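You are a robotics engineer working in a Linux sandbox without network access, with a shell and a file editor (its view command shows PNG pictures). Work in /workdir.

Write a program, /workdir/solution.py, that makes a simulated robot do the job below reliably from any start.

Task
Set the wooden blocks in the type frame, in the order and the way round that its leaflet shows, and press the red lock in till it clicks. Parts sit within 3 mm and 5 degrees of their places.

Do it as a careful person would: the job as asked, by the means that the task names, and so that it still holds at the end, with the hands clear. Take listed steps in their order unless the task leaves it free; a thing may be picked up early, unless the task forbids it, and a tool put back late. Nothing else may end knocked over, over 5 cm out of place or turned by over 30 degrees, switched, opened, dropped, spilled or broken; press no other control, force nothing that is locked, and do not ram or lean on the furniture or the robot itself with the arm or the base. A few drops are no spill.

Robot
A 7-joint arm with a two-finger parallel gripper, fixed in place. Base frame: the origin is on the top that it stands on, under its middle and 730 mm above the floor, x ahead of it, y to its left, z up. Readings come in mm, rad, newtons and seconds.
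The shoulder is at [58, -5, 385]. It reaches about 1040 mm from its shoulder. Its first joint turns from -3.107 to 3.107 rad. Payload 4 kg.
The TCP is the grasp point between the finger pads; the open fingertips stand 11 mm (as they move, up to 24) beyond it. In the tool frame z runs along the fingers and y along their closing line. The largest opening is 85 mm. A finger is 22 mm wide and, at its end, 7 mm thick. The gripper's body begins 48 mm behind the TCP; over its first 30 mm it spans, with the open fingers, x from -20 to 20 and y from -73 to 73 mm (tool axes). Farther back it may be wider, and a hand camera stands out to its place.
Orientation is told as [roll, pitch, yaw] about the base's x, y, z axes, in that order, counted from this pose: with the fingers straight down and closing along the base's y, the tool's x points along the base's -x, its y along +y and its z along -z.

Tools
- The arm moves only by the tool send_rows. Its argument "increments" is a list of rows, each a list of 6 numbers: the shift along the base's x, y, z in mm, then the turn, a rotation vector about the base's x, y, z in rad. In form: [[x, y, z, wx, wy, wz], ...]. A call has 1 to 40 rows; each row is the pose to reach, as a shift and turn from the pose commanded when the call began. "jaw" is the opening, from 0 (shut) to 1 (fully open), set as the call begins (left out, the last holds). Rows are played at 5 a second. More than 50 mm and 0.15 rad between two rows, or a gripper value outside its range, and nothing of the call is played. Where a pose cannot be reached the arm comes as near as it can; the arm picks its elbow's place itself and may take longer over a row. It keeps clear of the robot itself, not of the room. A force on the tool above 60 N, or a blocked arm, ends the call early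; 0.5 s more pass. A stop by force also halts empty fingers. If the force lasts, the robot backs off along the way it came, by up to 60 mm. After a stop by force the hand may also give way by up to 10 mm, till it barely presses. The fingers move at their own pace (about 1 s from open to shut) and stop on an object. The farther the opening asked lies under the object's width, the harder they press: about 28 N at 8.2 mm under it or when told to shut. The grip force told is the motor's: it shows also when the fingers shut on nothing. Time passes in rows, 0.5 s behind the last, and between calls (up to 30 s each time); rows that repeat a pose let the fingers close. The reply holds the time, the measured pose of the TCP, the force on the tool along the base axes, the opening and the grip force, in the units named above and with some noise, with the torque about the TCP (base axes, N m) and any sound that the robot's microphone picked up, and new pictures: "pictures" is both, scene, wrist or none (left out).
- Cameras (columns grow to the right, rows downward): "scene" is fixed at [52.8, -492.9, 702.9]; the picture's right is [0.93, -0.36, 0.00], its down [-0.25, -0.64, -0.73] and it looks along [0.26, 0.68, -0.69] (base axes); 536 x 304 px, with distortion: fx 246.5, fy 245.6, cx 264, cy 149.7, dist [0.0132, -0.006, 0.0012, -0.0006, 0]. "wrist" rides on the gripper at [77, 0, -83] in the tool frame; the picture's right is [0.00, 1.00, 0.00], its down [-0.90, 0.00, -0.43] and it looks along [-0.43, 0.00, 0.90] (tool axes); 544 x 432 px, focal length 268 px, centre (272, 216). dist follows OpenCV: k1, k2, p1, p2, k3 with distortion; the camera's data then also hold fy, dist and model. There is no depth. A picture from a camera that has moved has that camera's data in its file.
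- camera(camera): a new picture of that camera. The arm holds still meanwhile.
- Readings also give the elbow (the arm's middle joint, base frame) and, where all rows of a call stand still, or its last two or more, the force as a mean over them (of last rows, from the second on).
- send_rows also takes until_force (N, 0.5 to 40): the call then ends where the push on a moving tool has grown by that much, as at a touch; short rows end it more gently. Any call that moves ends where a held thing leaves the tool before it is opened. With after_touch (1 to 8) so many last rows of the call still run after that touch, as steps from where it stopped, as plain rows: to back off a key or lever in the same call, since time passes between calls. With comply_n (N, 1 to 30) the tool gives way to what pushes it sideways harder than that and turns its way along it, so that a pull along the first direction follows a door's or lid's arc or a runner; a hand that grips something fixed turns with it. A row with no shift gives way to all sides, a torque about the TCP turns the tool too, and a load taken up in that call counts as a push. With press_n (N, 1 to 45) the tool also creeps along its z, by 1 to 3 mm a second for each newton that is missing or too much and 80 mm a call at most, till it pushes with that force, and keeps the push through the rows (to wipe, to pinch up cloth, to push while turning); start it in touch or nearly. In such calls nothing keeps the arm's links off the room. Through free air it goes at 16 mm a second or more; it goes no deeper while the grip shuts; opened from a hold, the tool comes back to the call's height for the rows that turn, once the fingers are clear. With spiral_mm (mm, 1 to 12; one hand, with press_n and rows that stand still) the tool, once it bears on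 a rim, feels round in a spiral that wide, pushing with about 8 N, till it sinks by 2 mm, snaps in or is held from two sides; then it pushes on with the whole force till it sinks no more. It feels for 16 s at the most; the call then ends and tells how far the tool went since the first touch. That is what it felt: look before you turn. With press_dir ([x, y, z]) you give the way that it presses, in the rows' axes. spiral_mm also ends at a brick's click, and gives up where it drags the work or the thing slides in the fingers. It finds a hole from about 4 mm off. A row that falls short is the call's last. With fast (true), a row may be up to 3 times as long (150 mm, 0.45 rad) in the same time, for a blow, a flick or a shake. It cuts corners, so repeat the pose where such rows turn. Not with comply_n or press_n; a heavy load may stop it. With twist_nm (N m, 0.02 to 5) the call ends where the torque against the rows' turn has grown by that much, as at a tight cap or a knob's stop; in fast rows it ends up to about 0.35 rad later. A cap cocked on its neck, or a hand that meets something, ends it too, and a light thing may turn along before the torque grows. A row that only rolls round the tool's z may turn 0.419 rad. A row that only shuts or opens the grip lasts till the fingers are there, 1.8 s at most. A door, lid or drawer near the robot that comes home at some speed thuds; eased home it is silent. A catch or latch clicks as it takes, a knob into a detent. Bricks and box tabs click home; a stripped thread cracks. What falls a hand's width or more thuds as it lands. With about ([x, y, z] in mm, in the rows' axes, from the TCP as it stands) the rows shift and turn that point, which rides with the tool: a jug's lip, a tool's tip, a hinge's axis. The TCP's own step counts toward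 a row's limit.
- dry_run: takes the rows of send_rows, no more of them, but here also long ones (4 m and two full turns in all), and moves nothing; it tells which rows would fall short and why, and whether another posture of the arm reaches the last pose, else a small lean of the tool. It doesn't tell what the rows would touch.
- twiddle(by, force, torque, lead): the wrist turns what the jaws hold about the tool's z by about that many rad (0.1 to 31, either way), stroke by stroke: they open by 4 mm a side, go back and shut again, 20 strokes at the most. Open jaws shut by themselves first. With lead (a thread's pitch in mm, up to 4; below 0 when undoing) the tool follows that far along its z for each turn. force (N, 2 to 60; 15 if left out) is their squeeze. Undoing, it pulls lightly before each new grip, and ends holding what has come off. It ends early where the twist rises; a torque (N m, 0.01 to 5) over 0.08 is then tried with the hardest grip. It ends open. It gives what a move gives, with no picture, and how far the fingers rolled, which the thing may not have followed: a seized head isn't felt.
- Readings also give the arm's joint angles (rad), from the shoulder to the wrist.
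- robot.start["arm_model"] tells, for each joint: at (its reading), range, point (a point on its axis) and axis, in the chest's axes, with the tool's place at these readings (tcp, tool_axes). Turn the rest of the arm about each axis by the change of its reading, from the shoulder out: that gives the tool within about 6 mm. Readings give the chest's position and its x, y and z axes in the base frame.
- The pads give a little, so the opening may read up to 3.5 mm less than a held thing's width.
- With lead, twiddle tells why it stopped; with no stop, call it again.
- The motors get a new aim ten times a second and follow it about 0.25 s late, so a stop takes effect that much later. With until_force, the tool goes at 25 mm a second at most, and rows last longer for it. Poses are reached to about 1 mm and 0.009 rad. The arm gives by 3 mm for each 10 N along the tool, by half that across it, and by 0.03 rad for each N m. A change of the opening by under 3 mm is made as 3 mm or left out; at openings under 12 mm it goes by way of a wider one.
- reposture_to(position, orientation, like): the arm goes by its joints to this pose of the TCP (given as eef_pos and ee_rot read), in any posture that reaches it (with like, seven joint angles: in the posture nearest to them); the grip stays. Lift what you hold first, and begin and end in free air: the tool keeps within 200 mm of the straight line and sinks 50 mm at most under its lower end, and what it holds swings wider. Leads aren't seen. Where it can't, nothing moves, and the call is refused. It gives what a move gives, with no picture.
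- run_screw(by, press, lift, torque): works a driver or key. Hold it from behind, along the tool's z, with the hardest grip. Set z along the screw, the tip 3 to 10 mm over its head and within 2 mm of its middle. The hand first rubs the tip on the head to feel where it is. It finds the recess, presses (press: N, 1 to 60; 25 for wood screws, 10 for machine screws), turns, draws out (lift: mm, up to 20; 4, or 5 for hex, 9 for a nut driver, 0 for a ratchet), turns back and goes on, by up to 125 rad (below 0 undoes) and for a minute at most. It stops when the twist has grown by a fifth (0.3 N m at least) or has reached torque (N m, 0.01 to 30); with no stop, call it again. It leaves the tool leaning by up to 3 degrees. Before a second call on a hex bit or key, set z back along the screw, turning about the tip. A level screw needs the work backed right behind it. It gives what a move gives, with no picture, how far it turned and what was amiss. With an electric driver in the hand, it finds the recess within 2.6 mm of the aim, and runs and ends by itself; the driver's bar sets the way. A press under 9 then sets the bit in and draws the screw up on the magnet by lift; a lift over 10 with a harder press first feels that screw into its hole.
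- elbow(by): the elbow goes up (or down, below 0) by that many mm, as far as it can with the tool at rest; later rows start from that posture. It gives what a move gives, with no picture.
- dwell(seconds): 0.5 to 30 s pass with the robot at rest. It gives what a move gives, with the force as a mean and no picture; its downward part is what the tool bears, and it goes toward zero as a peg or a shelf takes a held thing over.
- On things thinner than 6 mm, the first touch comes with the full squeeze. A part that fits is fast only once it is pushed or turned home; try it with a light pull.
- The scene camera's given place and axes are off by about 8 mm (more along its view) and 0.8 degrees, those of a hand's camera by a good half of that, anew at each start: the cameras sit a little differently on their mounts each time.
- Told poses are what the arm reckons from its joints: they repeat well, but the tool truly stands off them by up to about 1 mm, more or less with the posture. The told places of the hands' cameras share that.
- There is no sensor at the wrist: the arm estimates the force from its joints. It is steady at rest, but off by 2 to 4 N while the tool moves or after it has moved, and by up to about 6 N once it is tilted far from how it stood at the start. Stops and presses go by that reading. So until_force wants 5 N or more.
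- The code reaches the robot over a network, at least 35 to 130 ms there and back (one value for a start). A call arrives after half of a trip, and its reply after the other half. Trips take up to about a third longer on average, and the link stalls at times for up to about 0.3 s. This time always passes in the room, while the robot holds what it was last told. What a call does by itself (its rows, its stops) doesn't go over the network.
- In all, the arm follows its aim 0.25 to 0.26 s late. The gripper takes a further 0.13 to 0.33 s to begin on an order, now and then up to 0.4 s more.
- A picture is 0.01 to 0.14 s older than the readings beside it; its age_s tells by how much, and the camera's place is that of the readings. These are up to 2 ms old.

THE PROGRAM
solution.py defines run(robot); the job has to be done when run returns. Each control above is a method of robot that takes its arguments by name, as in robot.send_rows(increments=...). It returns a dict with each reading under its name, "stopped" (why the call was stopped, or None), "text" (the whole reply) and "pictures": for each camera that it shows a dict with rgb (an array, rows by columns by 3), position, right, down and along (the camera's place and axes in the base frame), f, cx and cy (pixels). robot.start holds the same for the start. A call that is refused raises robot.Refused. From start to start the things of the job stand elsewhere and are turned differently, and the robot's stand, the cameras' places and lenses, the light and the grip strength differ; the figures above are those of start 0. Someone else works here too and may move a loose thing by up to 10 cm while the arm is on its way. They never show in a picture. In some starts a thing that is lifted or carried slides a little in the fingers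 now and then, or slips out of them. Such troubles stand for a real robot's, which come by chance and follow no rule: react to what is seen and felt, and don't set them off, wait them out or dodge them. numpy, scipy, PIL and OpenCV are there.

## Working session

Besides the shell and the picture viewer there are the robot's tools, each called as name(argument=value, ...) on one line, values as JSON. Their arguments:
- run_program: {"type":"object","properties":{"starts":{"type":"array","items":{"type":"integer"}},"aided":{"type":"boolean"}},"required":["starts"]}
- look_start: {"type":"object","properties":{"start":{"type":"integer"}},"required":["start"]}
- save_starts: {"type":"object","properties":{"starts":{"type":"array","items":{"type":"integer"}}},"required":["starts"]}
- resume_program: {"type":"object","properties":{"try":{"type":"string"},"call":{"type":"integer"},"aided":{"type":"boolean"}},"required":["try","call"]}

Start 0 reads:
clock: 0.0
eef_pos: [380.8, -222.0, 298.8]
ee_rot: [0.002, 0.0, 0.0]
force: [0.0, 0.0, 0.0]
wrist_torque: [0.0, 0.0, 0.0]
width: 85.3
grasp_force: 0.0
joint angles: [-0.321, 0.321, 0.374, 1.862, -0.14, 0.986, -2.388]
elbow: [186.0, -48.0, 782.9]
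chest position: [-0.1, 0.1, 384.8]
chest axes: [[1.0, 0.0002, 0.0], [-0.0002, 1.0, 0.0], [0.0, 0.0, 1.0]]
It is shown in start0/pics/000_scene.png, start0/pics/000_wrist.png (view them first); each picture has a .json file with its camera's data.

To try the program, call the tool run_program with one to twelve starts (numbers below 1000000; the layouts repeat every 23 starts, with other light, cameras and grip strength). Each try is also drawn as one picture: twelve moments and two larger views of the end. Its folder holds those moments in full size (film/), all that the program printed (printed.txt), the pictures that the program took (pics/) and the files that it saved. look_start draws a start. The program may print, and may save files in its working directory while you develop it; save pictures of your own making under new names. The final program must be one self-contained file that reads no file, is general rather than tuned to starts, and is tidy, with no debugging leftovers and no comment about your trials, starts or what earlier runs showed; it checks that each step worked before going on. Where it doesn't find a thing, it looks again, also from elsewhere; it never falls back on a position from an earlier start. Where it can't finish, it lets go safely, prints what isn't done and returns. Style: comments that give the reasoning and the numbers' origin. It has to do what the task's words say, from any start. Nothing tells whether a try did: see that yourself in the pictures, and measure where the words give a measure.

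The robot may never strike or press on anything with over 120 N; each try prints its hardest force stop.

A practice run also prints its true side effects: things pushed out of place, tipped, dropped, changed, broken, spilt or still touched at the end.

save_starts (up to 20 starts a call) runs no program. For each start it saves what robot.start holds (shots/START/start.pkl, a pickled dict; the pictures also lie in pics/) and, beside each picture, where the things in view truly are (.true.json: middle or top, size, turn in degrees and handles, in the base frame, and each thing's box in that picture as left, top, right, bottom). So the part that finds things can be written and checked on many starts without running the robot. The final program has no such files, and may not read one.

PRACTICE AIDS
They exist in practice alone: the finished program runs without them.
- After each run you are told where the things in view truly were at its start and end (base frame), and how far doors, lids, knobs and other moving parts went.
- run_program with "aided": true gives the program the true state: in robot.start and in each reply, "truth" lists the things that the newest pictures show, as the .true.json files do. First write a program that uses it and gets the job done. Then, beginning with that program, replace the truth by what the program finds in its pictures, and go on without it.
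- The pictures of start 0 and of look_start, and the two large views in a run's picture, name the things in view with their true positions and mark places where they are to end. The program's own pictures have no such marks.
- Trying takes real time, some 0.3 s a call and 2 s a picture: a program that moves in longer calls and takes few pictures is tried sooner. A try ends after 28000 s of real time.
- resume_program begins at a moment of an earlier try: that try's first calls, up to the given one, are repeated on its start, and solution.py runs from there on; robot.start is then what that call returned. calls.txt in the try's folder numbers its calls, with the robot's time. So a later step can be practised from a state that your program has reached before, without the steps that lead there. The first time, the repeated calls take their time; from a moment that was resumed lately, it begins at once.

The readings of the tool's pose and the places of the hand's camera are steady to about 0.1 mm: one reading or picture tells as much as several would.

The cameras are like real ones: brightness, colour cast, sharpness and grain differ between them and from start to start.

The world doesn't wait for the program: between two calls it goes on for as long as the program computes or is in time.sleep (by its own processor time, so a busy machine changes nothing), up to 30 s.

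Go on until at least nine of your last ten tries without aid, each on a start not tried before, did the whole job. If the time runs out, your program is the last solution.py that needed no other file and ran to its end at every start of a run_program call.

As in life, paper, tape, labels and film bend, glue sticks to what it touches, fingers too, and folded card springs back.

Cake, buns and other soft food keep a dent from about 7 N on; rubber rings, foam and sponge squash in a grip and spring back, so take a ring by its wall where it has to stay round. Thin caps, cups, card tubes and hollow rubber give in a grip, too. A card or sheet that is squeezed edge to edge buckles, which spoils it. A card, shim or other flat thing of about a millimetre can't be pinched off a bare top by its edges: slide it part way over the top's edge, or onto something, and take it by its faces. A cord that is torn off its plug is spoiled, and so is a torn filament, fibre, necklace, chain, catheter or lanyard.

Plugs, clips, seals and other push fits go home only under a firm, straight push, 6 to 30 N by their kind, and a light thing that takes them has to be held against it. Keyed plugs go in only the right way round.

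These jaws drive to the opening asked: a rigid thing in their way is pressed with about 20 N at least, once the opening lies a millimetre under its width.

```bash
cd /workdir; ls -laR . | head -50; cat start0/pics/*.json; nproc; python3 -c "import cv2, numpy, scipy; print(cv2.__version__, numpy.__version__, scipy.__version__)"
```

```text
.:
total 16
drwxr-xr-x  4 agent agent 4096 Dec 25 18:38 .
drwxr-xr-x 22 root  root  4096 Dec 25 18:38 ..
drwxr-xr-x  2 agent agent 4096 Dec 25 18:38 pics
drwxr-xr-x  3 agent agent 4096 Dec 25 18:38 start0

./pics:
total 8
drwxr-xr-x 2 agent agent 4096 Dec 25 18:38 .
drwxr-xr-x 4 agent agent 4096 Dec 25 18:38 ..

./start0:
total 12
drwxr-xr-x 3 agent agent 4096 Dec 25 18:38 .
drwxr-xr-x 4 agent agent 4096 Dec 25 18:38 ..
drwxr-xr-x 2 agent agent 4096 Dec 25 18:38 pics

./start0/pics:
total 624
drwxr-xr-x 2 agent agent   4096 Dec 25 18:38 .
drwxr-xr-x 3 agent agent   4096 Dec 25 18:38 ..
-rw-r--r-- 1 agent agent    272 Jan  1  1970 000_scene.json
-rw-r--r-- 1 agent agent 267472 Jan  1  1970 000_scene.png
-rw-r--r-- 1 agent agent    192 Jan  1  1970 000_wrist.json
-rw-r--r-- 1 agent agent 349705 Jan  1  1970 000_wrist.png
{"position": [52.8, -492.9, 702.9], "right": [0.9315, -0.3637, 0.0], "down": [-0.2495, -0.6391, -0.7276], "along": [0.2646, 0.6777, -0.686], "f": 246.5, "cx": 264.0, "cy": 149.7, "fy": 245.6, "dist": [0.0132, -0.006, 0.0012, -0.0006, 0], "model": "radial", "age_s": 0.035}{"position": [303.8, -222.9, 382.1], "right": [0.0012, 1.0, 0.0012], "down": [0.9031, -0.0016, 0.4295], "along": [0.4295, 0.0006, -0.9031], "f": 267.8, "cx": 272.0, "cy": 216.0, "age_s": 0.04}2
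4.12.0 2.3.5 1.16.1
```

View /workdir/start0/pics/000_scene.png

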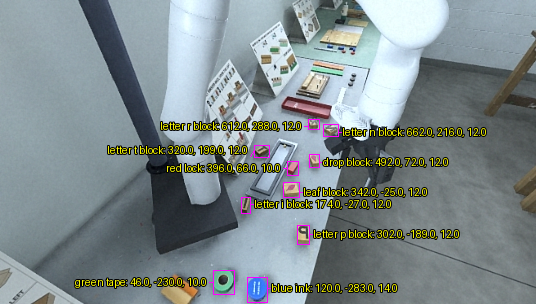

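View /workdir/start0/pics/000_wrist.png

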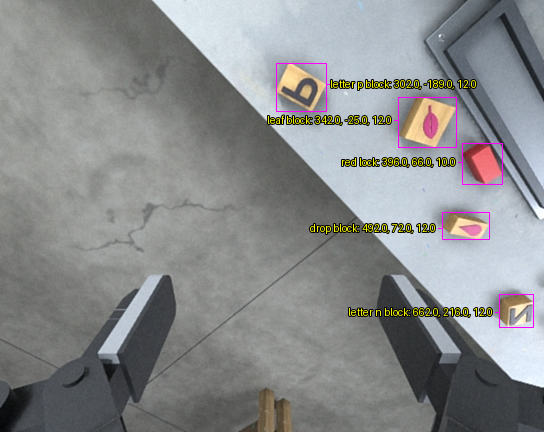

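save_starts(starts=[0,1,2,3,4,5,6,7,8,9,10,11])

```text
shots/0: start.pkl, pics/000_scene.true.json, pics/000_wrist.true.json
shots/1: start.pkl, pics/000_scene.true.json, pics/000_wrist.true.json
shots/2: start.pkl, pics/000_scene.true.json, pics/000_wrist.true.json
shots/3: start.pkl, pics/000_scene.true.json, pics/000_wrist.true.json
shots/4: start.pkl, pics/000_scene.true.json, pics/000_wrist.true.json
shots/5: start.pkl, pics/000_scene.true.json, pics/000_wrist.true.json
shots/6: start.pkl, pics/000_scene.true.json, pics/000_wrist.true.json
shots/7: start.pkl, pics/000_scene.true.json, pics/000_wrist.true.json
shots/8: start.pkl, pics/000_scene.true.json, pics/000_wrist.true.json
shots/9: start.pkl, pics/000_scene.true.json, pics/000_wrist.true.json
shots/10: start.pkl, pics/000_scene.true.json, pics/000_wrist.true.json
shots/11: start.pkl, pics/000_scene.true.json, pics/000_wrist.true.json
```

look_start(start=1)

```text
clock: 0.0
eef_pos: [485.2, 308.4, 326.5]
ee_rot: [0.0, 0.0, 0.0]
force: [0.0, 0.0, 0.0]
wrist_torque: [0.0, 0.0, 0.0]
width: 85.3
grasp_force: 0.1
joint angles: [0.536, 0.581, -0.155, 1.325, 0.091, 1.241, 2.447]
elbow: [261.2, 113.0, 737.1]
chest position: [-0.2, -0.0, 384.9]
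chest axes: [[1.0, 0.0, 0.0], [0.0, 1.0, 0.0], [0.0, 0.0, 1.0]]
pictures: runs/002_start1/pics/000_scene.png, runs/002_start1/pics/000_wrist.png
```

```bash
cd /workdir; ls -R shots/0 runs; cat shots/0/pics/000_scene.true.json; echo; cat shots/0/pics/000_wrist.true.json; python3 -c "
import pickle
d=pickle.load(open('shots/0/start.pkl','rb'))
for k,v in d.items():
    if k!='pictures': print(k,v)
for c,p in d['pictures'].items():
    print(c,{k:(v if k!='rgb' else v.shape) for k,v in p.items()})
"
```

```text
runs:
002_start1

runs/002_start1:
pics

runs/002_start1/pics:
000_scene.json
000_scene.png
000_wrist.json
000_wrist.png

shots/0:
pics
start.pkl

shots/0/pics:
000_scene.json
000_scene.png
000_scene.true.json
000_wrist.json
000_wrist.png
000_wrist.true.json
{"time_s": 0.0, "things": [{"name": "drop block", "centre": [492.0, 72.0, 12.0], "size": [27.0, 50.0, 23.0], "yaw": 168.0, "tilt": 0, "foot_top_z": [0.0, 23.0], "box": [309, 154, 319, 167]}, {"name": "letter t block", "centre": [320.0, 199.0, 12.0], "size": [31.0, 50.0, 23.0], "yaw": -72.0, "tilt": 0, "foot_top_z": [0.0, 23.0], "box": [254, 145, 269, 157]}, {"name": "letter n block", "centre": [662.0, 216.0, 12.0], "size": [40.0, 50.0, 23.0], "yaw": -72.0, "tilt": 0, "foot_top_z": [0.0, 23.0], "box": [323, 124, 338, 136]}, {"name": "letter i block", "centre": [174.0, -27.0, 12.0], "size": [19.0, 50.0, 23.0], "yaw": 149.0, "tilt": 0, "foot_top_z": [0.0, 23.0], "box": [241, 197, 250, 213]}, {"name": "letter r block", "centre": [612.0, 288.0, 12.0], "size": [37.0, 50.0, 23.0], "yaw": -18.0, "tilt": 0, "foot_top_z": [0.0, 23.0], "box": [308, 119, 319, 129]}, {"name": "letter p block", "centre": [302.0, -189.0, 12.0], "size": [34.0, 50.0, 23.0], "yaw": -27.0, "tilt": 0, "foot_top_z": [0.0, 23.0], "box": [297, 225,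 309, 244]}, {"name": "leaf block", "centre": [342.0, -25.0, 12.0], "size": [44.0, 50.0, 23.0], "yaw": -105.0, "tilt": 0, "foot_top_z": [0.0, 23.0], "box": [283, 182, 299, 197]}, {"name": "red lock", "centre": [396.0, 66.0, 10.0], "size": [24.0, 50.0, 21.0], "yaw": -51.0, "tilt": 0, "foot_top_z": [0.0, 21.0], "box": [287, 161, 298, 175]}, {"name": "blue ink", "centre": [120.0, -283.0, 14.0], "size": [50.0, 50.0, 28.0], "yaw": 65.0, "tilt": 0, "foot_top_z": [0.0, 28.0], "box": [247, 277, 267, 302]}, {"name": "green tape", "centre": [46.0, -230.0, 10.0], "size": [52.0, 52.0, 19.0], "yaw": 45.0, "tilt": 0, "foot_top_z": [0.0, 19.0], "box": [213, 270, 234, 294]}]}
{"time_s": 0.0, "things": [{"name": "drop block", "centre": [492.0, 72.0, 12.0], "size": [27.0, 50.0, 23.0], "yaw": 168.0, "tilt": 0, "foot_top_z": [0.0, 23.0], "box": [442, 212, 489, 239]}, {"name": "letter t block", "centre": [320.0, 199.0, 12.0], "size": [31.0, 50.0, 23.0], "yaw": -72.0, "tilt": 0, "foot_top_z": [0.0, 23.0]}, {"name": "letter n block", "centre": [662.0, 216.0, 12.0], "size": [40.0, 50.0, 23.0], "yaw": -72.0, "tilt": 0, "foot_top_z": [0.0, 23.0], "box": [499, 294, 533, 327]}, {"name": "letter i block", "centre": [174.0, -27.0, 12.0], "size": [19.0, 50.0, 23.0], "yaw": 149.0, "tilt": 0, "foot_top_z": [0.0, 23.0]}, {"name": "letter r block", "centre": [612.0, 288.0, 12.0], "size": [37.0, 50.0, 23.0], "yaw": -18.0, "tilt": 0, "foot_top_z": [0.0, 23.0]}, {"name": "letter p block", "centre": [302.0, -189.0, 12.0], "size": [34.0, 50.0, 23.0], "yaw": -27.0, "tilt": 0, "foot_top_z": [0.0, 23.0], "box": [276, 63, 326, 111]}, {"name": "leaf block", "centre": [342.0, -25.0, 12.0], "size": [44.0, 50.0, 23.0], "yaw": -105.0, "tilt": 0, "foot_top_z": [0.0, 23.0], "box": [398, 97, 456, 147]}, {"name": "red lock",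 "centre": [396.0, 66.0, 10.0], "size": [24.0, 50.0, 21.0], "yaw": -51.0, "tilt": 0, "foot_top_z": [0.0, 21.0], "box": [462, 143, 502, 184]}, {"name": "blue ink", "centre": [120.0, -283.0, 14.0], "size": [50.0, 50.0, 28.0], "yaw": 65.0, "tilt": 0, "foot_top_z": [0.0, 28.0]}, {"name": "green tape", "centre": [46.0, -230.0, 10.0], "size": [52.0, 52.0, 19.0], "yaw": 45.0, "tilt": 0, "foot_top_z": [0.0, 19.0]}]}stopped None
text clock: 0.0
eef_pos: [380.8, -222.0, 298.8]
ee_rot: [0.002, 0.0, 0.0]
force: [0.0, 0.0, 0.0]
wrist_torque: [0.0, 0.0, 0.0]
width: 85.3
grasp_force: 0.0
joint angles: [-0.321, 0.321, 0.374, 1.862, -0.14, 0.986, -2.388]
elbow: [186.0, -48.0, 782.9]
chest position: [-0.1, 0.1, 384.8]
chest axes: [[1.0, 0.0002, 0.0], [-0.0002, 1.0, 0.0], [0.0, 0.0, 1.0]]
clock 0.0
eef_pos [380.8, -222.0, 298.8]
ee_rot [0.002, 0.0, 0.0]
force [0.0, 0.0, 0.0]
wrist_torque [0.0, 0.0, 0.0]
width 85.3
grasp_force 0.0
joint angles [-0.321, 0.321, 0.374, 1.862, -0.14, 0.986, -2.388]
elbow [186.0, -48.0, 782.9]
chest position [-0.1, 0.1, 384.8]
chest axes [[1.0, 0.0002, 0.0], [-0.0002, 1.0, 0.0], [0.0, 0.0, 1.0]]
arm_model {'at': [-0.32184, 0.32114, 0.3735, 1.86157, -0.13893, 0.98541, -2.38744], 'range': [[-3.05433, 3.05433], [-2.19911, 2.19911], [-3.05433, 3.05433], [0.03491, 2.53073], [-3.05433, 3.05433], [-2.04204, 2.04204], [-3.05433, 3.05433]], 'point': [[60.0, 0.0, -128.3], [58.3, -5.1, 0.0], [119.3, -32.2, 199.7], [186.3, -48.2, 398.5], [316.7, -162.3, 282.4], [381.0, -222.6, 223.8], [381.0, -222.3, 56.3]], 'axis': [[0.0, 0.0, 1.0], [0.3164, 0.9486, 0.0], [-0.2995, 0.0999, -0.9489], [0.6229, 0.7737, -0.1152], [-0.6065, 0.5707, 0.5536], [0.6853, 0.7282, 0.0001], [0.0008, -0.0009, 1.0]], 'slides': [False, False, False, False, False, False, False], 'tcp': [380.9, -222.2, -85.7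], 'tool_axes': [[-1.0, 0.0009, 0.0009], [0.0009, 1.0, 0.0009], [-0.0008, 0.0009, -1.0]]}
scene {'position': array([  52.8, -492.9,  702.9]), 'right': array([ 0.9315, -0.3637,  0.    ]), 'down': array([-0.2495, -0.6391, -0.7276]), 'along': array([ 0.2646,  0.6777, -0.686 ]), 'f': 246.5, 'cx': 264.0, 'cy': 149.7, 'fy': 245.6, 'dist': array([ 0.0132, -0.006 ,  0.0012, -0.0006,  0.    ]), 'model': 'radial', 'age_s': 0.035, 'rgb': (304, 536, 3)}
wrist {'position': array([ 303.8, -222.9,  382.1]), 'right': array([0.0012, 1.    , 0.0012]), 'down': array([ 0.9031, -0.0016,  0.4295]), 'along': array([ 4.295e-01,  6.000e-04, -9.031e-01]), 'f': 267.8, 'cx': 272.0, 'cy': 216.0, 'age_s': 0.04, 'rgb': (432, 544, 3)}
```

```bash
cd /workdir; mkdir -p tmp; python3 -c "
import pickle, numpy as np, cv2
ims=[]
for s in range(12):
    d=pickle.load(open(f'shots/{s}/start.pkl','rb'))
    im=d['pictures']['scene']['rgb'][:,:,::-1].copy(); print(im.shape, d['pictures']['wrist']['rgb'].shape, d['eef_pos'], d['pictures']['scene']['position'])
    im=cv2.resize(im,(536,304))
    cv2.putText(im,str(s),(5,20),0,0.7,(0,0,255),2)
    ims.append(im)
cv2.imwrite('tmp/scenes.png',np.vstack([np.hstack(ims[i*3:i*3+3]) for i in range(4)]))
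ims=[]
for s in range(12):
    d=pickle.load(open(f'shots/{s}/start.pkl','rb'))
    im=d['pictures']['wrist']['rgb'][:,:,::-1].copy()
    im=cv2.resize(im,(544,432))
    cv2.putText(im,str(s),(5,20),0,0.7,(0,0,255),2)
    ims.append(im)
cv2.imwrite('tmp/wrists.png',np.vstack([np.hstack(ims[i*3:i*3+3]) for i in range(4)]))
"
```

```text
(304, 536, 3) (432, 544, 3) [380.8, -222.0, 298.8] [  52.8 -492.9  702.9]
(304, 536, 3) (432, 544, 3) [485.2, 308.4, 326.5] [ 225.9 -643.4  544.6]
(304, 536, 3) (432, 544, 3) [157.0, -477.8, 278.6] [ 221.7 -645.6  540.7]
(304, 536, 3) (432, 544, 3) [54.0, 456.9, 328.7] [221.6 646.5 700.3]
(304, 536, 3) (432, 544, 3) [495.5, 222.8, 349.1] [  58.1 -496.2  544.6]
(304, 536, 3) (432, 544, 3) [282.0, 336.6, 278.4] [ 222.3 -491.5  544.4]
(304, 536, 3) (432, 544, 3) [339.8, 409.1, 288.0] [ 54.6 643.1 543.7]
(304, 536, 3) (432, 544, 3) [481.3, -265.1, 351.2] [399.7 494.  701.4]
(304, 536, 3) (432, 544, 3) [474.2, 235.9, 273.1] [218.1 495.7 700.7]
(304, 536, 3) (432, 544, 3) [351.2, 414.3, 308.0] [ 50.8 644.5 701.2]
(304, 536, 3) (432, 544, 3) [239.9, 362.3, 313.6] [ 398.  -640.8  545.5]
(304, 536, 3) (432, 544, 3) [543.1, -16.9, 306.1] [  57.1 -494.9  544.3]
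```

View /workdir/tmp/scenes.png

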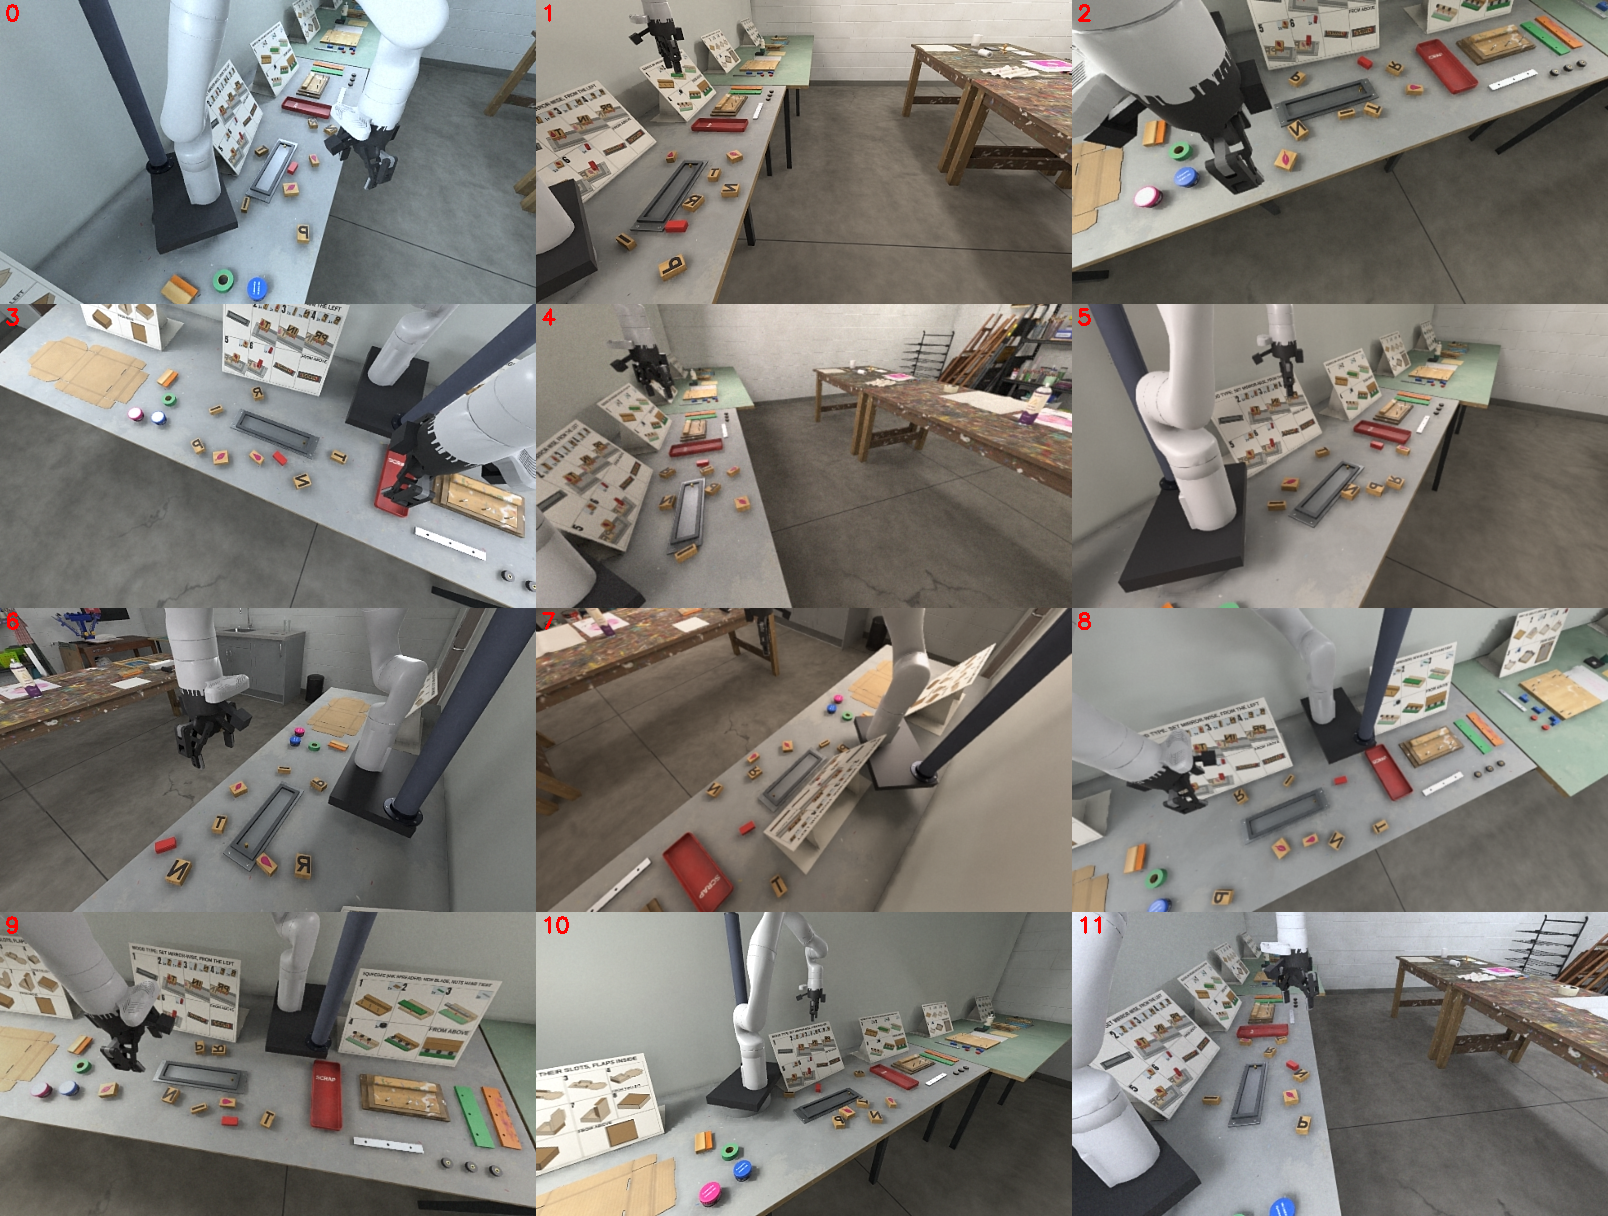

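View /workdir/tmp/wrists.png

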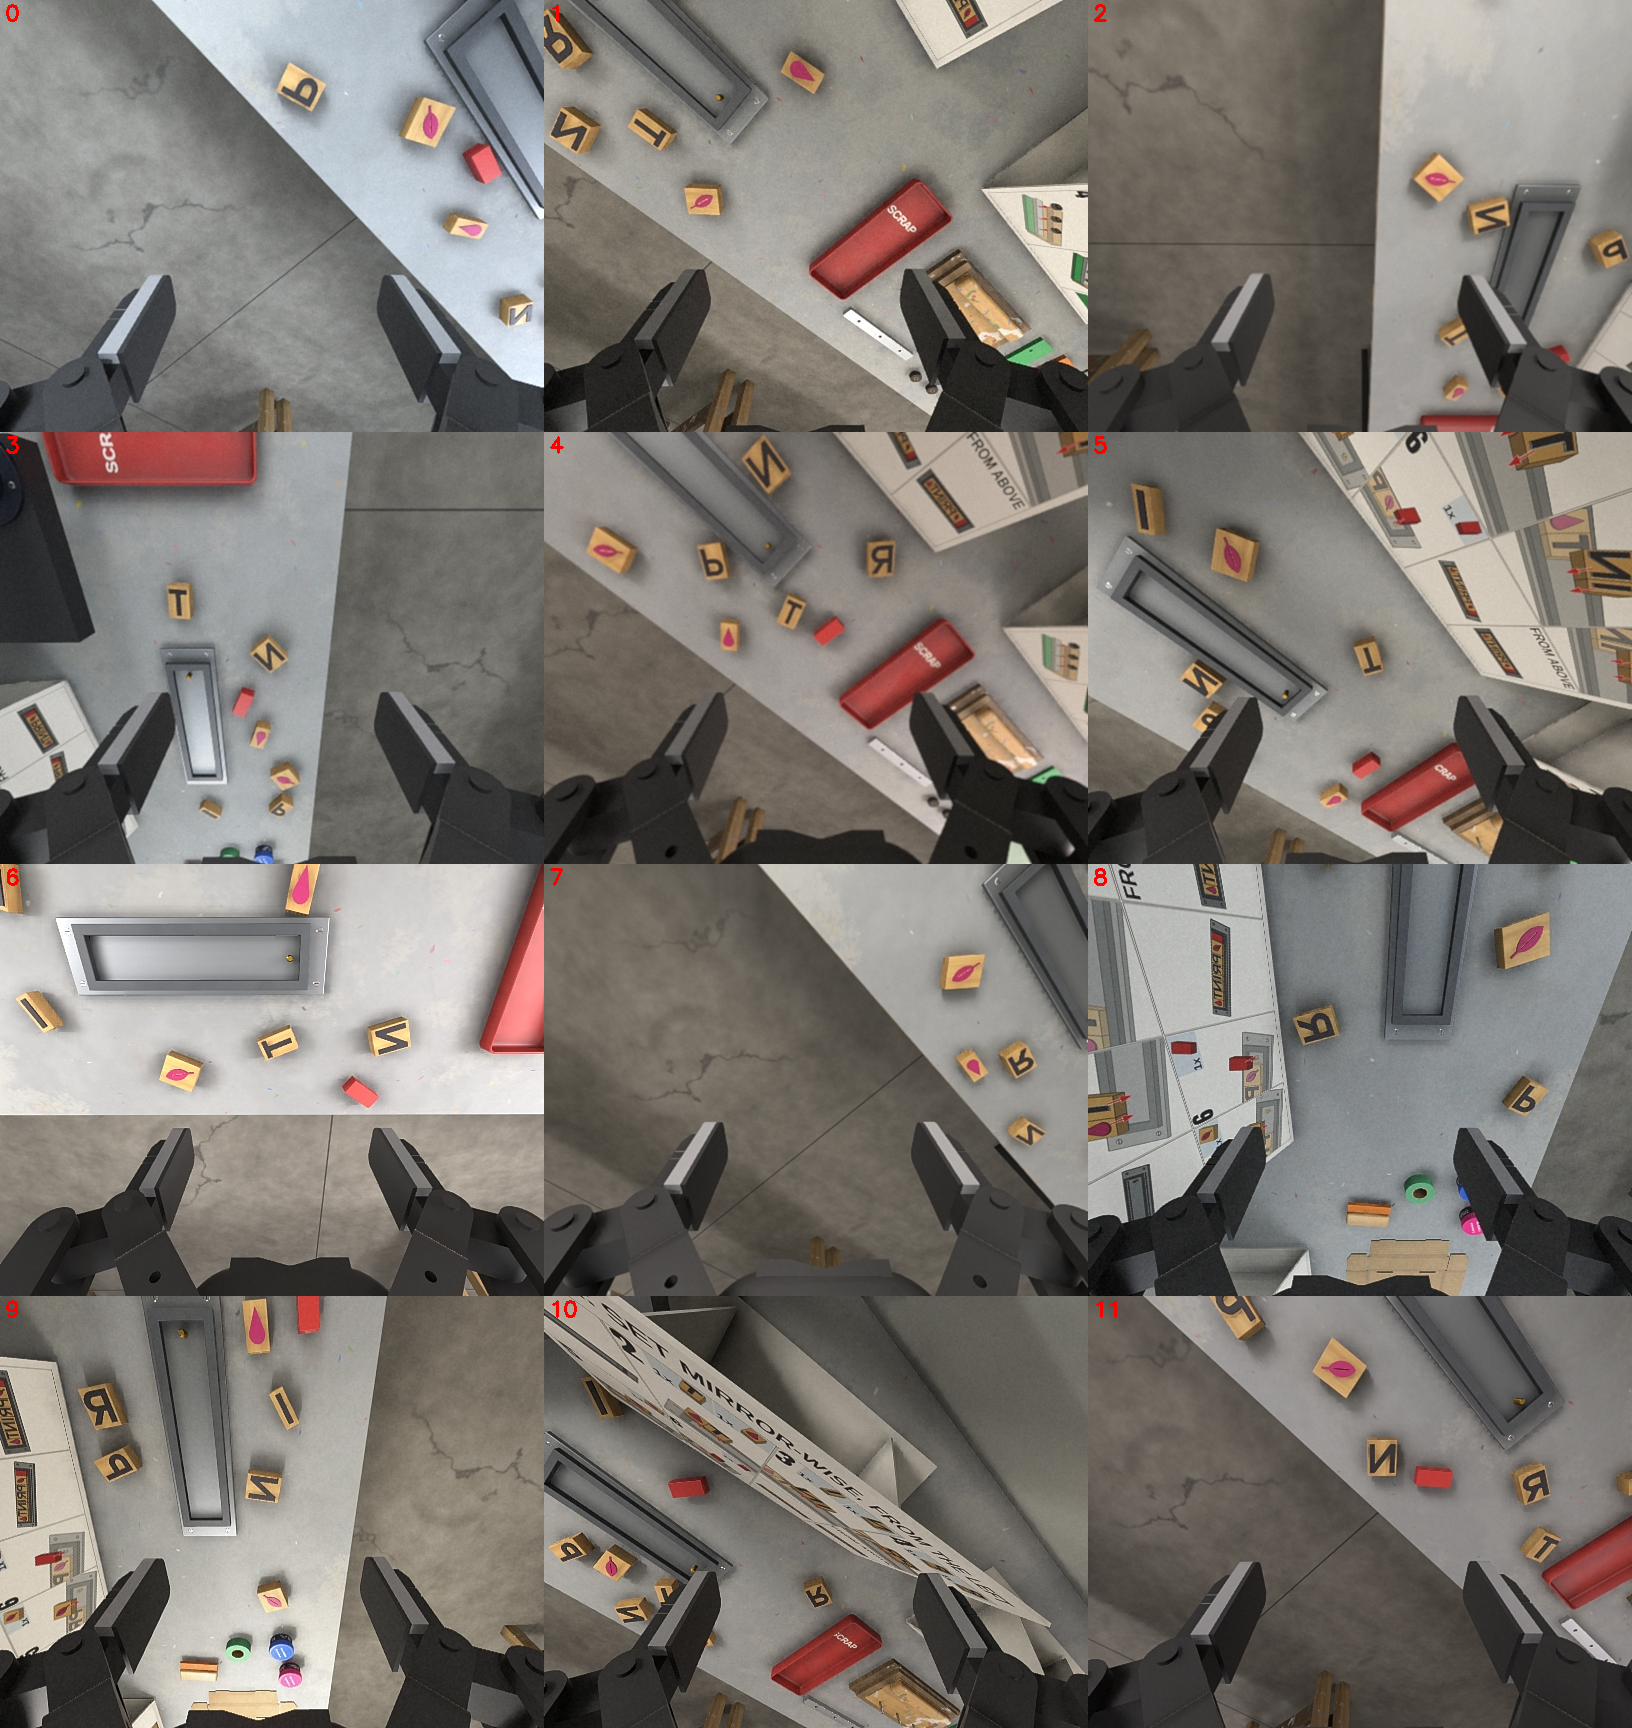

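```bash
cd /workdir; python3 -c "
import json
for s in range(12):
    T={}
    for c in ('scene','wrist'):
        for t in json.load(open(f'shots/{s}/pics/000_{c}.true.json'))['things']:
            T[t['name']]=t
    print(s)
    for n,t in sorted(T.items()):
        print('   ',n,t['centre'],t['size'],t['yaw'],t['tilt'],{k:v for k,v in t.items() if k not in ('name','centre','size','yaw','tilt','box','foot_top_z')})
"
```

```text
0
    blue ink [120.0, -283.0, 14.0] [50.0, 50.0, 28.0] 65.0 0 {}
    drop block [492.0, 72.0, 12.0] [27.0, 50.0, 23.0] 168.0 0 {}
    green tape [46.0, -230.0, 10.0] [52.0, 52.0, 19.0] 45.0 0 {}
    leaf block [342.0, -25.0, 12.0] [44.0, 50.0, 23.0] -105.0 0 {}
    letter i block [174.0, -27.0, 12.0] [19.0, 50.0, 23.0] 149.0 0 {}
    letter n block [662.0, 216.0, 12.0] [40.0, 50.0, 23.0] -72.0 0 {}
    letter p block [302.0, -189.0, 12.0] [34.0, 50.0, 23.0] -27.0 0 {}
    letter r block [612.0, 288.0, 12.0] [37.0, 50.0, 23.0] -18.0 0 {}
    letter t block [320.0, 199.0, 12.0] [31.0, 50.0, 23.0] -72.0 0 {}
    red lock [396.0, 66.0, 10.0] [24.0, 50.0, 21.0] -51.0 0 {}
1
    drop block [390.0, 298.0, 12.0] [27.0, 50.0, 23.0] -31.0 0 {}
    leaf block [567.0, 137.0, 12.0] [44.0, 50.0, 23.0] -3.0 0 {}
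    letter i block [173.0, -25.0, 12.0] [19.0, 50.0, 23.0] 20.0 0 {}
    letter n block [462.0, -28.0, 12.0] [40.0, 50.0, 23.0] -131.0 0 {}
    letter p block [236.0, -176.0, 12.0] [34.0, 50.0, 23.0] -96.0 0 {}
    letter r block [354.0, -3.0, 12.0] [37.0, 50.0, 23.0] -61.0 0 {}
    letter t block [460.0, 83.0, 12.0] [31.0, 50.0, 23.0] -42.0 0 {}
    red lock [285.0, -60.0, 10.0] [24.0, 50.0, 21.0] 49.0 0 {}
    scrap tray [651.0, 417.0, 13.0] [95.0, 245.0, 25.0] 45.0 0 {}
    type leaflet [163.0, 408.0, 133.0] [420.0, 193.0, 265.0] 41.0 0 {}
2
    blue ink [-65.0, -335.0, 14.0] [50.0, 50.0, 28.0] 20.0 0 {}
    drop block [644.0, -277.0, 12.0] [27.0, 50.0, 23.0] -115.0 0 {}
    green tape [-80.0, -245.0, 10.0] [52.0, 52.0, 19.0] 0.0 0 {}
    leaf block [184.0, -376.0, 12.0] [44.0, 50.0, 23.0] 139.0 0 {}
    letter i block [396.0, -290.0, 12.0] [19.0, 50.0, 23.0] 86.0 0 {}
    letter n block [241.0, -295.0, 12.0] [40.0, 50.0, 23.0] -161.0 0 {}
    letter p block [297.0, -95.0, 12.0] [34.0, 50.0, 23.0] 126.0 0 {}
    letter r block [631.0, -166.0, 12.0] [37.0, 50.0, 23.0] -147.0 0 {}
    letter t block [478.0, -304.0, 12.0] [31.0, 50.0, 23.0] -136.0 0 {}
    pink ink [-155.0, -355.0, 14.0] [50.0, 50.0, 28.0] 20.0 0 {}
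    red lock [546.0, -103.0, 10.0] [24.0, 50.0, 21.0] 27.0 0 {}
3
    drop block [358.0, 434.0, 12.0] [27.0, 50.0, 23.0] -107.0 0 {}
    leaf block [475.0, 484.0, 12.0] [44.0, 50.0, 23.0] 122.0 0 {}
    letter i block [585.0, 315.0, 12.0] [19.0, 50.0, 23.0] -43.0 0 {}
    letter n block [183.0, 452.0, 12.0] [40.0, 50.0, 23.0] 132.0 0 {}
    letter p block [571.0, 477.0, 12.0] [34.0, 50.0, 23.0] -126.0 0 {}
    letter r block [468.0, 182.0, 12.0] [37.0, 50.0, 23.0] -139.0 0 {}
    letter t block [93.0, 319.0, 12.0] [31.0, 50.0, 23.0] 85.0 0 {}
    red lock [282.0, 404.0, 10.0] [24.0, 50.0, 21.0] 67.0 0 {}
    scrap tray [-105.0, 315.0, 13.0] [95.0, 245.0, 25.0] 180.0 0 {}
4
    drop block [599.0, 73.0, 12.0] [27.0, 50.0, 23.0] 82.0 0 {}
    leaf block [461.0, -85.0, 12.0] [44.0, 50.0, 23.0] 142.0 0 {}
    letter i block [247.0, -68.0, 12.0] [19.0, 50.0, 23.0] -114.0 0 {}
    letter n block [356.0, 156.0, 12.0] [40.0, 50.0, 23.0] -51.0 0 {}
    letter p block [477.0, 67.0, 12.0] [34.0, 50.0, 23.0] -84.0 0 {}
    letter r block [473.0, 319.0, 12.0] [37.0, 50.0, 23.0] 94.0 0 {}
    letter t block [556.0, 180.0, 12.0] [31.0, 50.0, 23.0] 65.0 0 {}
    red lock [592.0, 243.0, 10.0] [24.0, 50.0, 21.0] -140.0 0 {}
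    scrap tray [686.0, 382.0, 13.0] [95.0, 245.0, 25.0] 45.0 0 {}
    type leaflet [252.0, 314.0, 133.0] [420.0, 193.0, 265.0] 48.0 0 {}
5
    drop block [703.0, 283.0, 12.0] [27.0, 50.0, 23.0] -144.0 0 {}
    leaf block [247.0, 184.0, 12.0] [44.0, 50.0, 23.0] -111.0 0 {}
    letter i block [197.0, 95.0, 12.0] [19.0, 50.0, 23.0] -102.0 0 {}
    letter n block [426.0, 98.0, 12.0] [40.0, 50.0, 23.0] -47.0 0 {}
    letter p block [505.0, 90.0, 12.0] [34.0, 50.0, 23.0] 47.0 0 {}
    letter r block [582.0, 105.0, 12.0] [37.0, 50.0, 23.0] -136.0 0 {}
    letter t block [390.0, 351.0, 12.0] [31.0, 50.0, 23.0] -73.0 0 {}
    red lock [619.0, 347.0, 10.0] [24.0, 50.0, 21.0] -138.0 0 {}
    type leaflet [204.0, 465.0, 133.0] [420.0, 193.0, 265.0] 40.0 0 {}
6
    drop block [192.0, 439.0, 12.0] [27.0, 50.0, 23.0] 78.0 0 {}
    leaf block [420.0, 269.0, 12.0] [44.0, 50.0, 23.0] 155.0 0 {}
    letter i block [331.0, 91.0, 12.0] [19.0, 50.0, 23.0] -66.0 0 {}
    letter n block [367.0, 570.0, 12.0] [40.0, 50.0, 23.0] -162.0 0 {}
    letter p block [188.0, 94.0, 12.0] [34.0, 50.0, 23.0] 74.0 0 {}
    letter r block [113.0, 393.0, 12.0] [37.0, 50.0, 23.0] -158.0 0 {}
    letter t block [375.0, 413.0, 12.0] [31.0, 50.0, 23.0] -157.0 0 {}
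    red lock [456.0, 543.0, 10.0] [24.0, 50.0, 21.0] 144.0 0 {}
7
    blue ink [191.0, -283.0, 14.0] [50.0, 50.0, 28.0] 65.0 0 {}
    drop block [581.0, 2.0, 12.0] [27.0, 50.0, 23.0] -48.0 0 {}
    leaf block [431.0, -51.0, 12.0] [44.0, 50.0, 23.0] -176.0 0 {}
    letter i block [261.0, -56.0, 12.0] [19.0, 50.0, 23.0] -60.0 0 {}
    letter n block [720.0, 144.0, 12.0] [40.0, 50.0, 23.0] 150.0 0 {}
    letter p block [179.0, -17.0, 12.0] [34.0, 50.0, 23.0] -141.0 0 {}
    letter r block [570.0, 78.0, 12.0] [37.0, 50.0, 23.0] -50.0 0 {}
    letter t block [471.0, 472.0, 12.0] [31.0, 50.0, 23.0] -149.0 0 {}
    red lock [580.0, 299.0, 10.0] [24.0, 50.0, 21.0] 120.0 0 {}
8
    blue ink [765.0, 435.0, 14.0] [50.0, 50.0, 28.0] -160.0 0 {}
    drop block [285.0, 439.0, 12.0] [27.0, 50.0, 23.0] -92.0 0 {}
    green tape [780.0, 345.0, 10.0] [52.0, 52.0, 19.0] 180.0 0 {}
    leaf block [386.0, 422.0, 12.0] [44.0, 50.0, 23.0] 18.0 0 {}
    letter i block [291.0, 193.0, 12.0] [19.0, 50.0, 23.0] -54.0 0 {}
    letter n block [200.0, 477.0, 12.0] [40.0, 50.0, 23.0] -55.0 0 {}
    letter p block [589.0, 481.0, 12.0] [34.0, 50.0, 23.0] -115.0 0 {}
    letter r block [484.0, 181.0, 12.0] [37.0, 50.0, 23.0] 16.0 0 {}
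    letter t block [34.0, 499.0, 12.0] [31.0, 50.0, 23.0] -88.0 0 {}
    red lock [95.0, 276.0, 10.0] [24.0, 50.0, 21.0] 81.0 0 {}
    type leaflet [466.0, 35.0, 133.0] [420.0, 193.0, 265.0] 180.0 0 {}
9
    drop block [218.0, 402.0, 12.0] [27.0, 50.0, 23.0] 94.0 0 {}
    leaf block [634.0, 419.0, 12.0] [44.0, 50.0, 23.0] -72.0 0 {}
    letter i block [306.0, 435.0, 12.0] [19.0, 50.0, 23.0] 118.0 0 {}
    letter n block [416.0, 405.0, 12.0] [40.0, 50.0, 23.0] 171.0 0 {}
    letter p block [380.0, 197.0, 12.0] [34.0, 50.0, 23.0] 22.0 0 {}
    letter r block [303.0, 198.0, 12.0] [37.0, 50.0, 23.0] 100.0 0 {}
    letter t block [79.0, 436.0, 12.0] [31.0, 50.0, 23.0] 164.0 0 {}
    red lock [197.0, 461.0, 10.0] [24.0, 50.0, 21.0] -84.0 0 {}
    type leaflet [450.0, 31.0, 133.0] [420.0, 193.0, 265.0] 174.0 0 {}
10
    drop block [634.0, 129.0, 12.0] [27.0, 50.0, 23.0] -165.0 0 {}
    leaf block [446.0, 13.0, 12.0] [44.0, 50.0, 23.0] -135.0 0 {}
    letter i block [179.0, 81.0, 12.0] [19.0, 50.0, 23.0] -79.0 0 {}
    letter n block [556.0, 14.0, 12.0] [40.0, 50.0, 23.0] 10.0 0 {}
    letter p block [414.0, -50.0, 12.0] [34.0, 50.0, 23.0] 21.0 0 {}
    letter r block [509.0, 367.0, 12.0] [37.0, 50.0, 23.0] -65.0 0 {}
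    letter t block [512.0, 91.0, 12.0] [31.0, 50.0, 23.0] -89.0 0 {}
    red lock [303.0, 169.0, 10.0] [24.0, 50.0, 21.0] -174.0 0 {}
    type leaflet [224.0, 316.0, 133.0] [420.0, 193.0, 265.0] 54.0 0 {}
11
    drop block [595.0, 392.0, 12.0] [27.0, 50.0, 23.0] 25.0 0 {}
    leaf block [452.0, -43.0, 12.0] [44.0, 50.0, 23.0] -36.0 0 {}
    letter i block [289.0, 151.0, 12.0] [19.0, 50.0, 23.0] 33.0 0 {}
    letter n block [561.0, 12.0, 12.0] [40.0, 50.0, 23.0] -89.0 0 {}
    letter p block [391.0, -157.0, 12.0] [34.0, 50.0, 23.0] 120.0 0 {}
    letter r block [602.0, 232.0, 12.0] [37.0, 50.0, 23.0] 116.0 0 {}
    letter t block [707.0, 275.0, 12.0] [31.0, 50.0, 23.0] 66.0 0 {}
    red lock [591.0, 87.0, 10.0] [24.0, 50.0, 21.0] 175.0 0 {}
```

View /workdir/runs/002_start1/pics/000_scene.png

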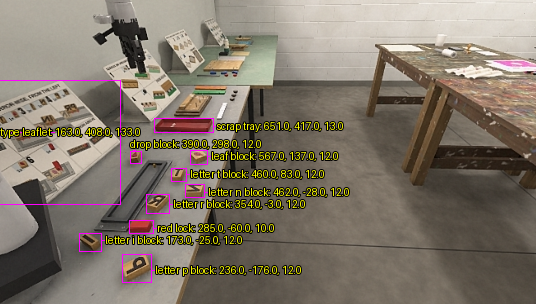

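```bash
cd /workdir; cat > lib0.py <<'EOF'
import numpy as np, cv2, pickle
from scipy.spatial.transform import Rotation as Rot
R0 = np.diag([-1.0, 1.0, -1.0])
def rot_of(rpy): return Rot.from_euler('xyz', rpy).as_matrix() @ R0
def Rz(a): return Rot.from_rotvec([0,0,a]).as_matrix()
def Ry(a): return Rot.from_rotvec([0,a,0]).as_matrix()
class Arm:
    def __init__(s, robot):
        s.r=robot; s.last=robot.start
        s.p=np.array(robot.start['eef_pos'],float); s.R=rot_of(robot.start['ee_rot'])
    def go(s,p,R,step=45,rstep=0.14,hold=1,**kw):
        p=np.array(p,float); d=p-s.p; w=Rot.from_matrix(R@s.R.T).as_rotvec()
        n=max(1,int(np.ceil(max(np.linalg.norm(d)/step,np.linalg.norm(w)/rstep))))
        rows=[list(np.r_[d,w]*(i+1)/n) for i in range(n)]
        rows+= [rows[-1]]*hold
        s.last=s.r.send_rows(increments=rows,**kw)
        s.p=p; s.R=R
        print(s.last['text'])
        return s.last
EOF
cat lib0.py > solution.py; cat >> solution.py <<'EOF'
def run(robot):
    a=Arm(robot)
    print(robot.start.get('truth'))
    pics=[]
    n=np.array([np.cos(np.radians(-49)),np.sin(np.radians(-49)),0]); u=np.array([np.cos(np.radians(41)),np.sin(np.radians(41)),0])
    c=np.array([163,408,133.])
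    # camera looks toward -n, 30 deg below the horizon
    R=Rz(np.radians(131))@Ry(np.radians(-30))@R0
    cam=np.array([77,0,-83.])
    look=R@np.array([-0.43,0,0.9])
    print(look)
    for du,dist,dz in [(0,300,40),(-120,210,40),(0,210,40),(120,210,40),(120,190,-20),(0,190,-20),(-120,190,-20)]:
        pc=c+u*du-look*dist+[0,0,dz]
        r=a.go(pc-R@cam,R,pictures='wrist',hold=2)
        pics.append(r['pictures']['wrist'])
    R=Rz(np.radians(131))@Ry(np.radians(25.4))@R0
    for pc in ([340,130,400],[340,130,250],[400,200,180],[280,60,180]):
        r=a.go(np.array(pc)-R@cam,R,pictures='both',hold=2)
        pics.append(r['pictures']['wrist'])
    pickle.dump(pics,open('pics.pkl','wb'))
EOF
```

```text
(no output)
```

run_program(starts=[1], aided=true)

```text
start 1: the program ran to its end; ended at 19 s after 11 calls; force stops 0; side effects: none; picture: runs/003_start1/film.png
truly, at the start (base frame, mm): drop block middle [390.0, 298.0, 12.0], turned -31.0 degrees; letter t block middle [460.0, 83.0, 12.0], turned -42.0 degrees; letter n block middle [462.0, -28.0, 12.0], turned -131.0 degrees; letter i block middle [173.0, -25.0, 12.0], turned 20.0 degrees; letter r block middle [354.0, -3.0, 12.0], turned -61.0 degrees; letter p block middle [236.0, -176.0, 12.0], turned -96.0 degrees; leaf block middle [567.0, 137.0, 12.0], turned -3.0 degrees; red lock middle [285.0, -60.0, 10.0], turned 49.0 degrees; scrap tray middle [651.0, 417.0, 13.0], turned 45.0 degrees; type leaflet middle [163.0, 408.0, 133.0], turned 41.0 degrees
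truly, at the end (base frame, mm): drop block middle [390.0, 298.0, 12.0], turned -31.0 degrees; letter t block middle [460.0, 83.0, 12.0], turned -42.0 degrees; letter n block middle [462.0, -28.0, 12.0], turned -131.0 degrees; letter i block middle [173.0, -25.0, 12.0], turned 20.0 degrees; letter r block middle [354.0, -3.0, 12.0], turned -61.0 degrees; letter p block middle [236.0, -176.0, 12.0], turned -96.0 degrees; leaf block middle [567.0, 137.0, 12.0], turned -3.0 degrees; red lock middle [285.0, -60.0, 10.0], turned 49.0 degrees; type leaflet middle [163.0, 408.0, 133.0], turned 41.0 degrees
0.15]
width: 85.3
grasp_force: 0.1
joint angles: [0.201, 1.543, -2.278, 2.531, 1.23, 1.501, 2.52]
elbow: [474.8, 68.1, 402.0]
out of reach, approached as far as the arm can: row 2 (row 2: joint 4 at its end (1 is at the shoulder); short by 27.0 mm and 0.0 rad)
joints allow a turn about the tool's z of: [6.283, -0.524]
chest position: [-0.2, -0.0, 384.9]
chest axes: [[1.0, 0.0, 0.0], [0.0, 1.0, 0.0], [0.0, 0.0, 1.0]]
clock: 14.4
eef_pos: [297.1, 135.4, 343.6]
ee_rot: [-0.05, 0.391, 2.194]
force: [0.9, -0.6, -1.1]
wrist_torque: [-0.12, 0.17, 0.06]
width: 85.3
grasp_force: 0.0
joint angles: [0.009, 1.056, -2.051, 2.117, 0.906, 2.053, 3.065]
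elbow: [423.9, -11.1, 597.0]
out of reach, approached as far as the arm can: row 7 (row 7: joint 6, 7 at its end (1 is at the shoulder); short by 20.0 mm and 0.07 rad)
joints allow a turn about the tool's z of: [6.283, 0.0]
chest position: [-0.2, -0.0, 384.9]
chest axes: [[1.0, 0.0, 0.0], [0.0, 1.0, 0.0], [0.0, 0.0, 1.0]]
clock: 16.2
eef_pos: [296.8, 135.7, 193.3]
ee_rot: [-0.059, 0.389, 2.19]
force: [0.3, -0.2, 0.5]
mean force: [0.11, -0.04, -0.29]
wrist_torque: [-0.09, 0.14, 0.1]
width: 85.3
grasp_force: 0.0
joint angles: [0.098, 1.255, -1.676, 2.372, 1.23, 1.808, 2.88]
elbow: [457.2, 26.1, 521.0]
joints allow a turn about the tool's z of: [6.283, -0.175]
chest position: [-0.2, -0.0, 384.9]
chest axes: [[1.0, 0.0, 0.0], [0.0, 1.0, 0.0], [0.0, 0.0, 1.0]]
clock: 18.0
eef_pos: [354.7, 203.7, 126.1]
ee_rot: [-0.058, 0.386, 2.19]
force: [1.1, 0.6, 0.8]
wrist_torque: [0.01, 0.38, 0.17]
width: 85.3
grasp_force: 0.0
joint angles: [0.154, 1.6, -1.655, 2.131, 1.576, 2.047, 3.065]
elbow: [477.9, 52.0, 379.0]
out of reach, approached as far as the arm can: row 3 (row 3: joint 6, 7 at its end (1 is at the shoulder); short by 4.0 mm and 0.0 rad)
joints allow a turn about the tool's z of: [6.109, 0.0]
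chest position: [-0.2, -0.0, 384.9]
chest axes: [[1.0, 0.0, 0.0], [0.0, 1.0, 0.0], [0.0, 0.0, 1.0]]
clock: 19.4
eef_pos: [272.2, 108.0, 126.2]
ee_rot: [-0.057, 0.393, 2.187]
force: [0.5, -0.5, 1.7]
wrist_torque: [0.12, 0.15, 0.04]
width: 85.3
grasp_force: 0.0
joint angles: [0.173, 1.401, -1.496, 2.529, 1.395, 1.761, 2.646]
elbow: [469.2, 60.0, 462.0]
out of reach, approached as far as the arm can: row 4 (row 4: joint 4 at its end (1 is at the shoulder); short by 21.0 mm and 0.0 rad)
joints allow a turn about the tool's z of: [5.76, -0.349]
chest position: [-0.2, -0.0, 384.9]
chest axes: [[1.0, 0.0, 0.0], [0.0, 1.0, 0.0], [0.0, 0.0, 1.0]]
```

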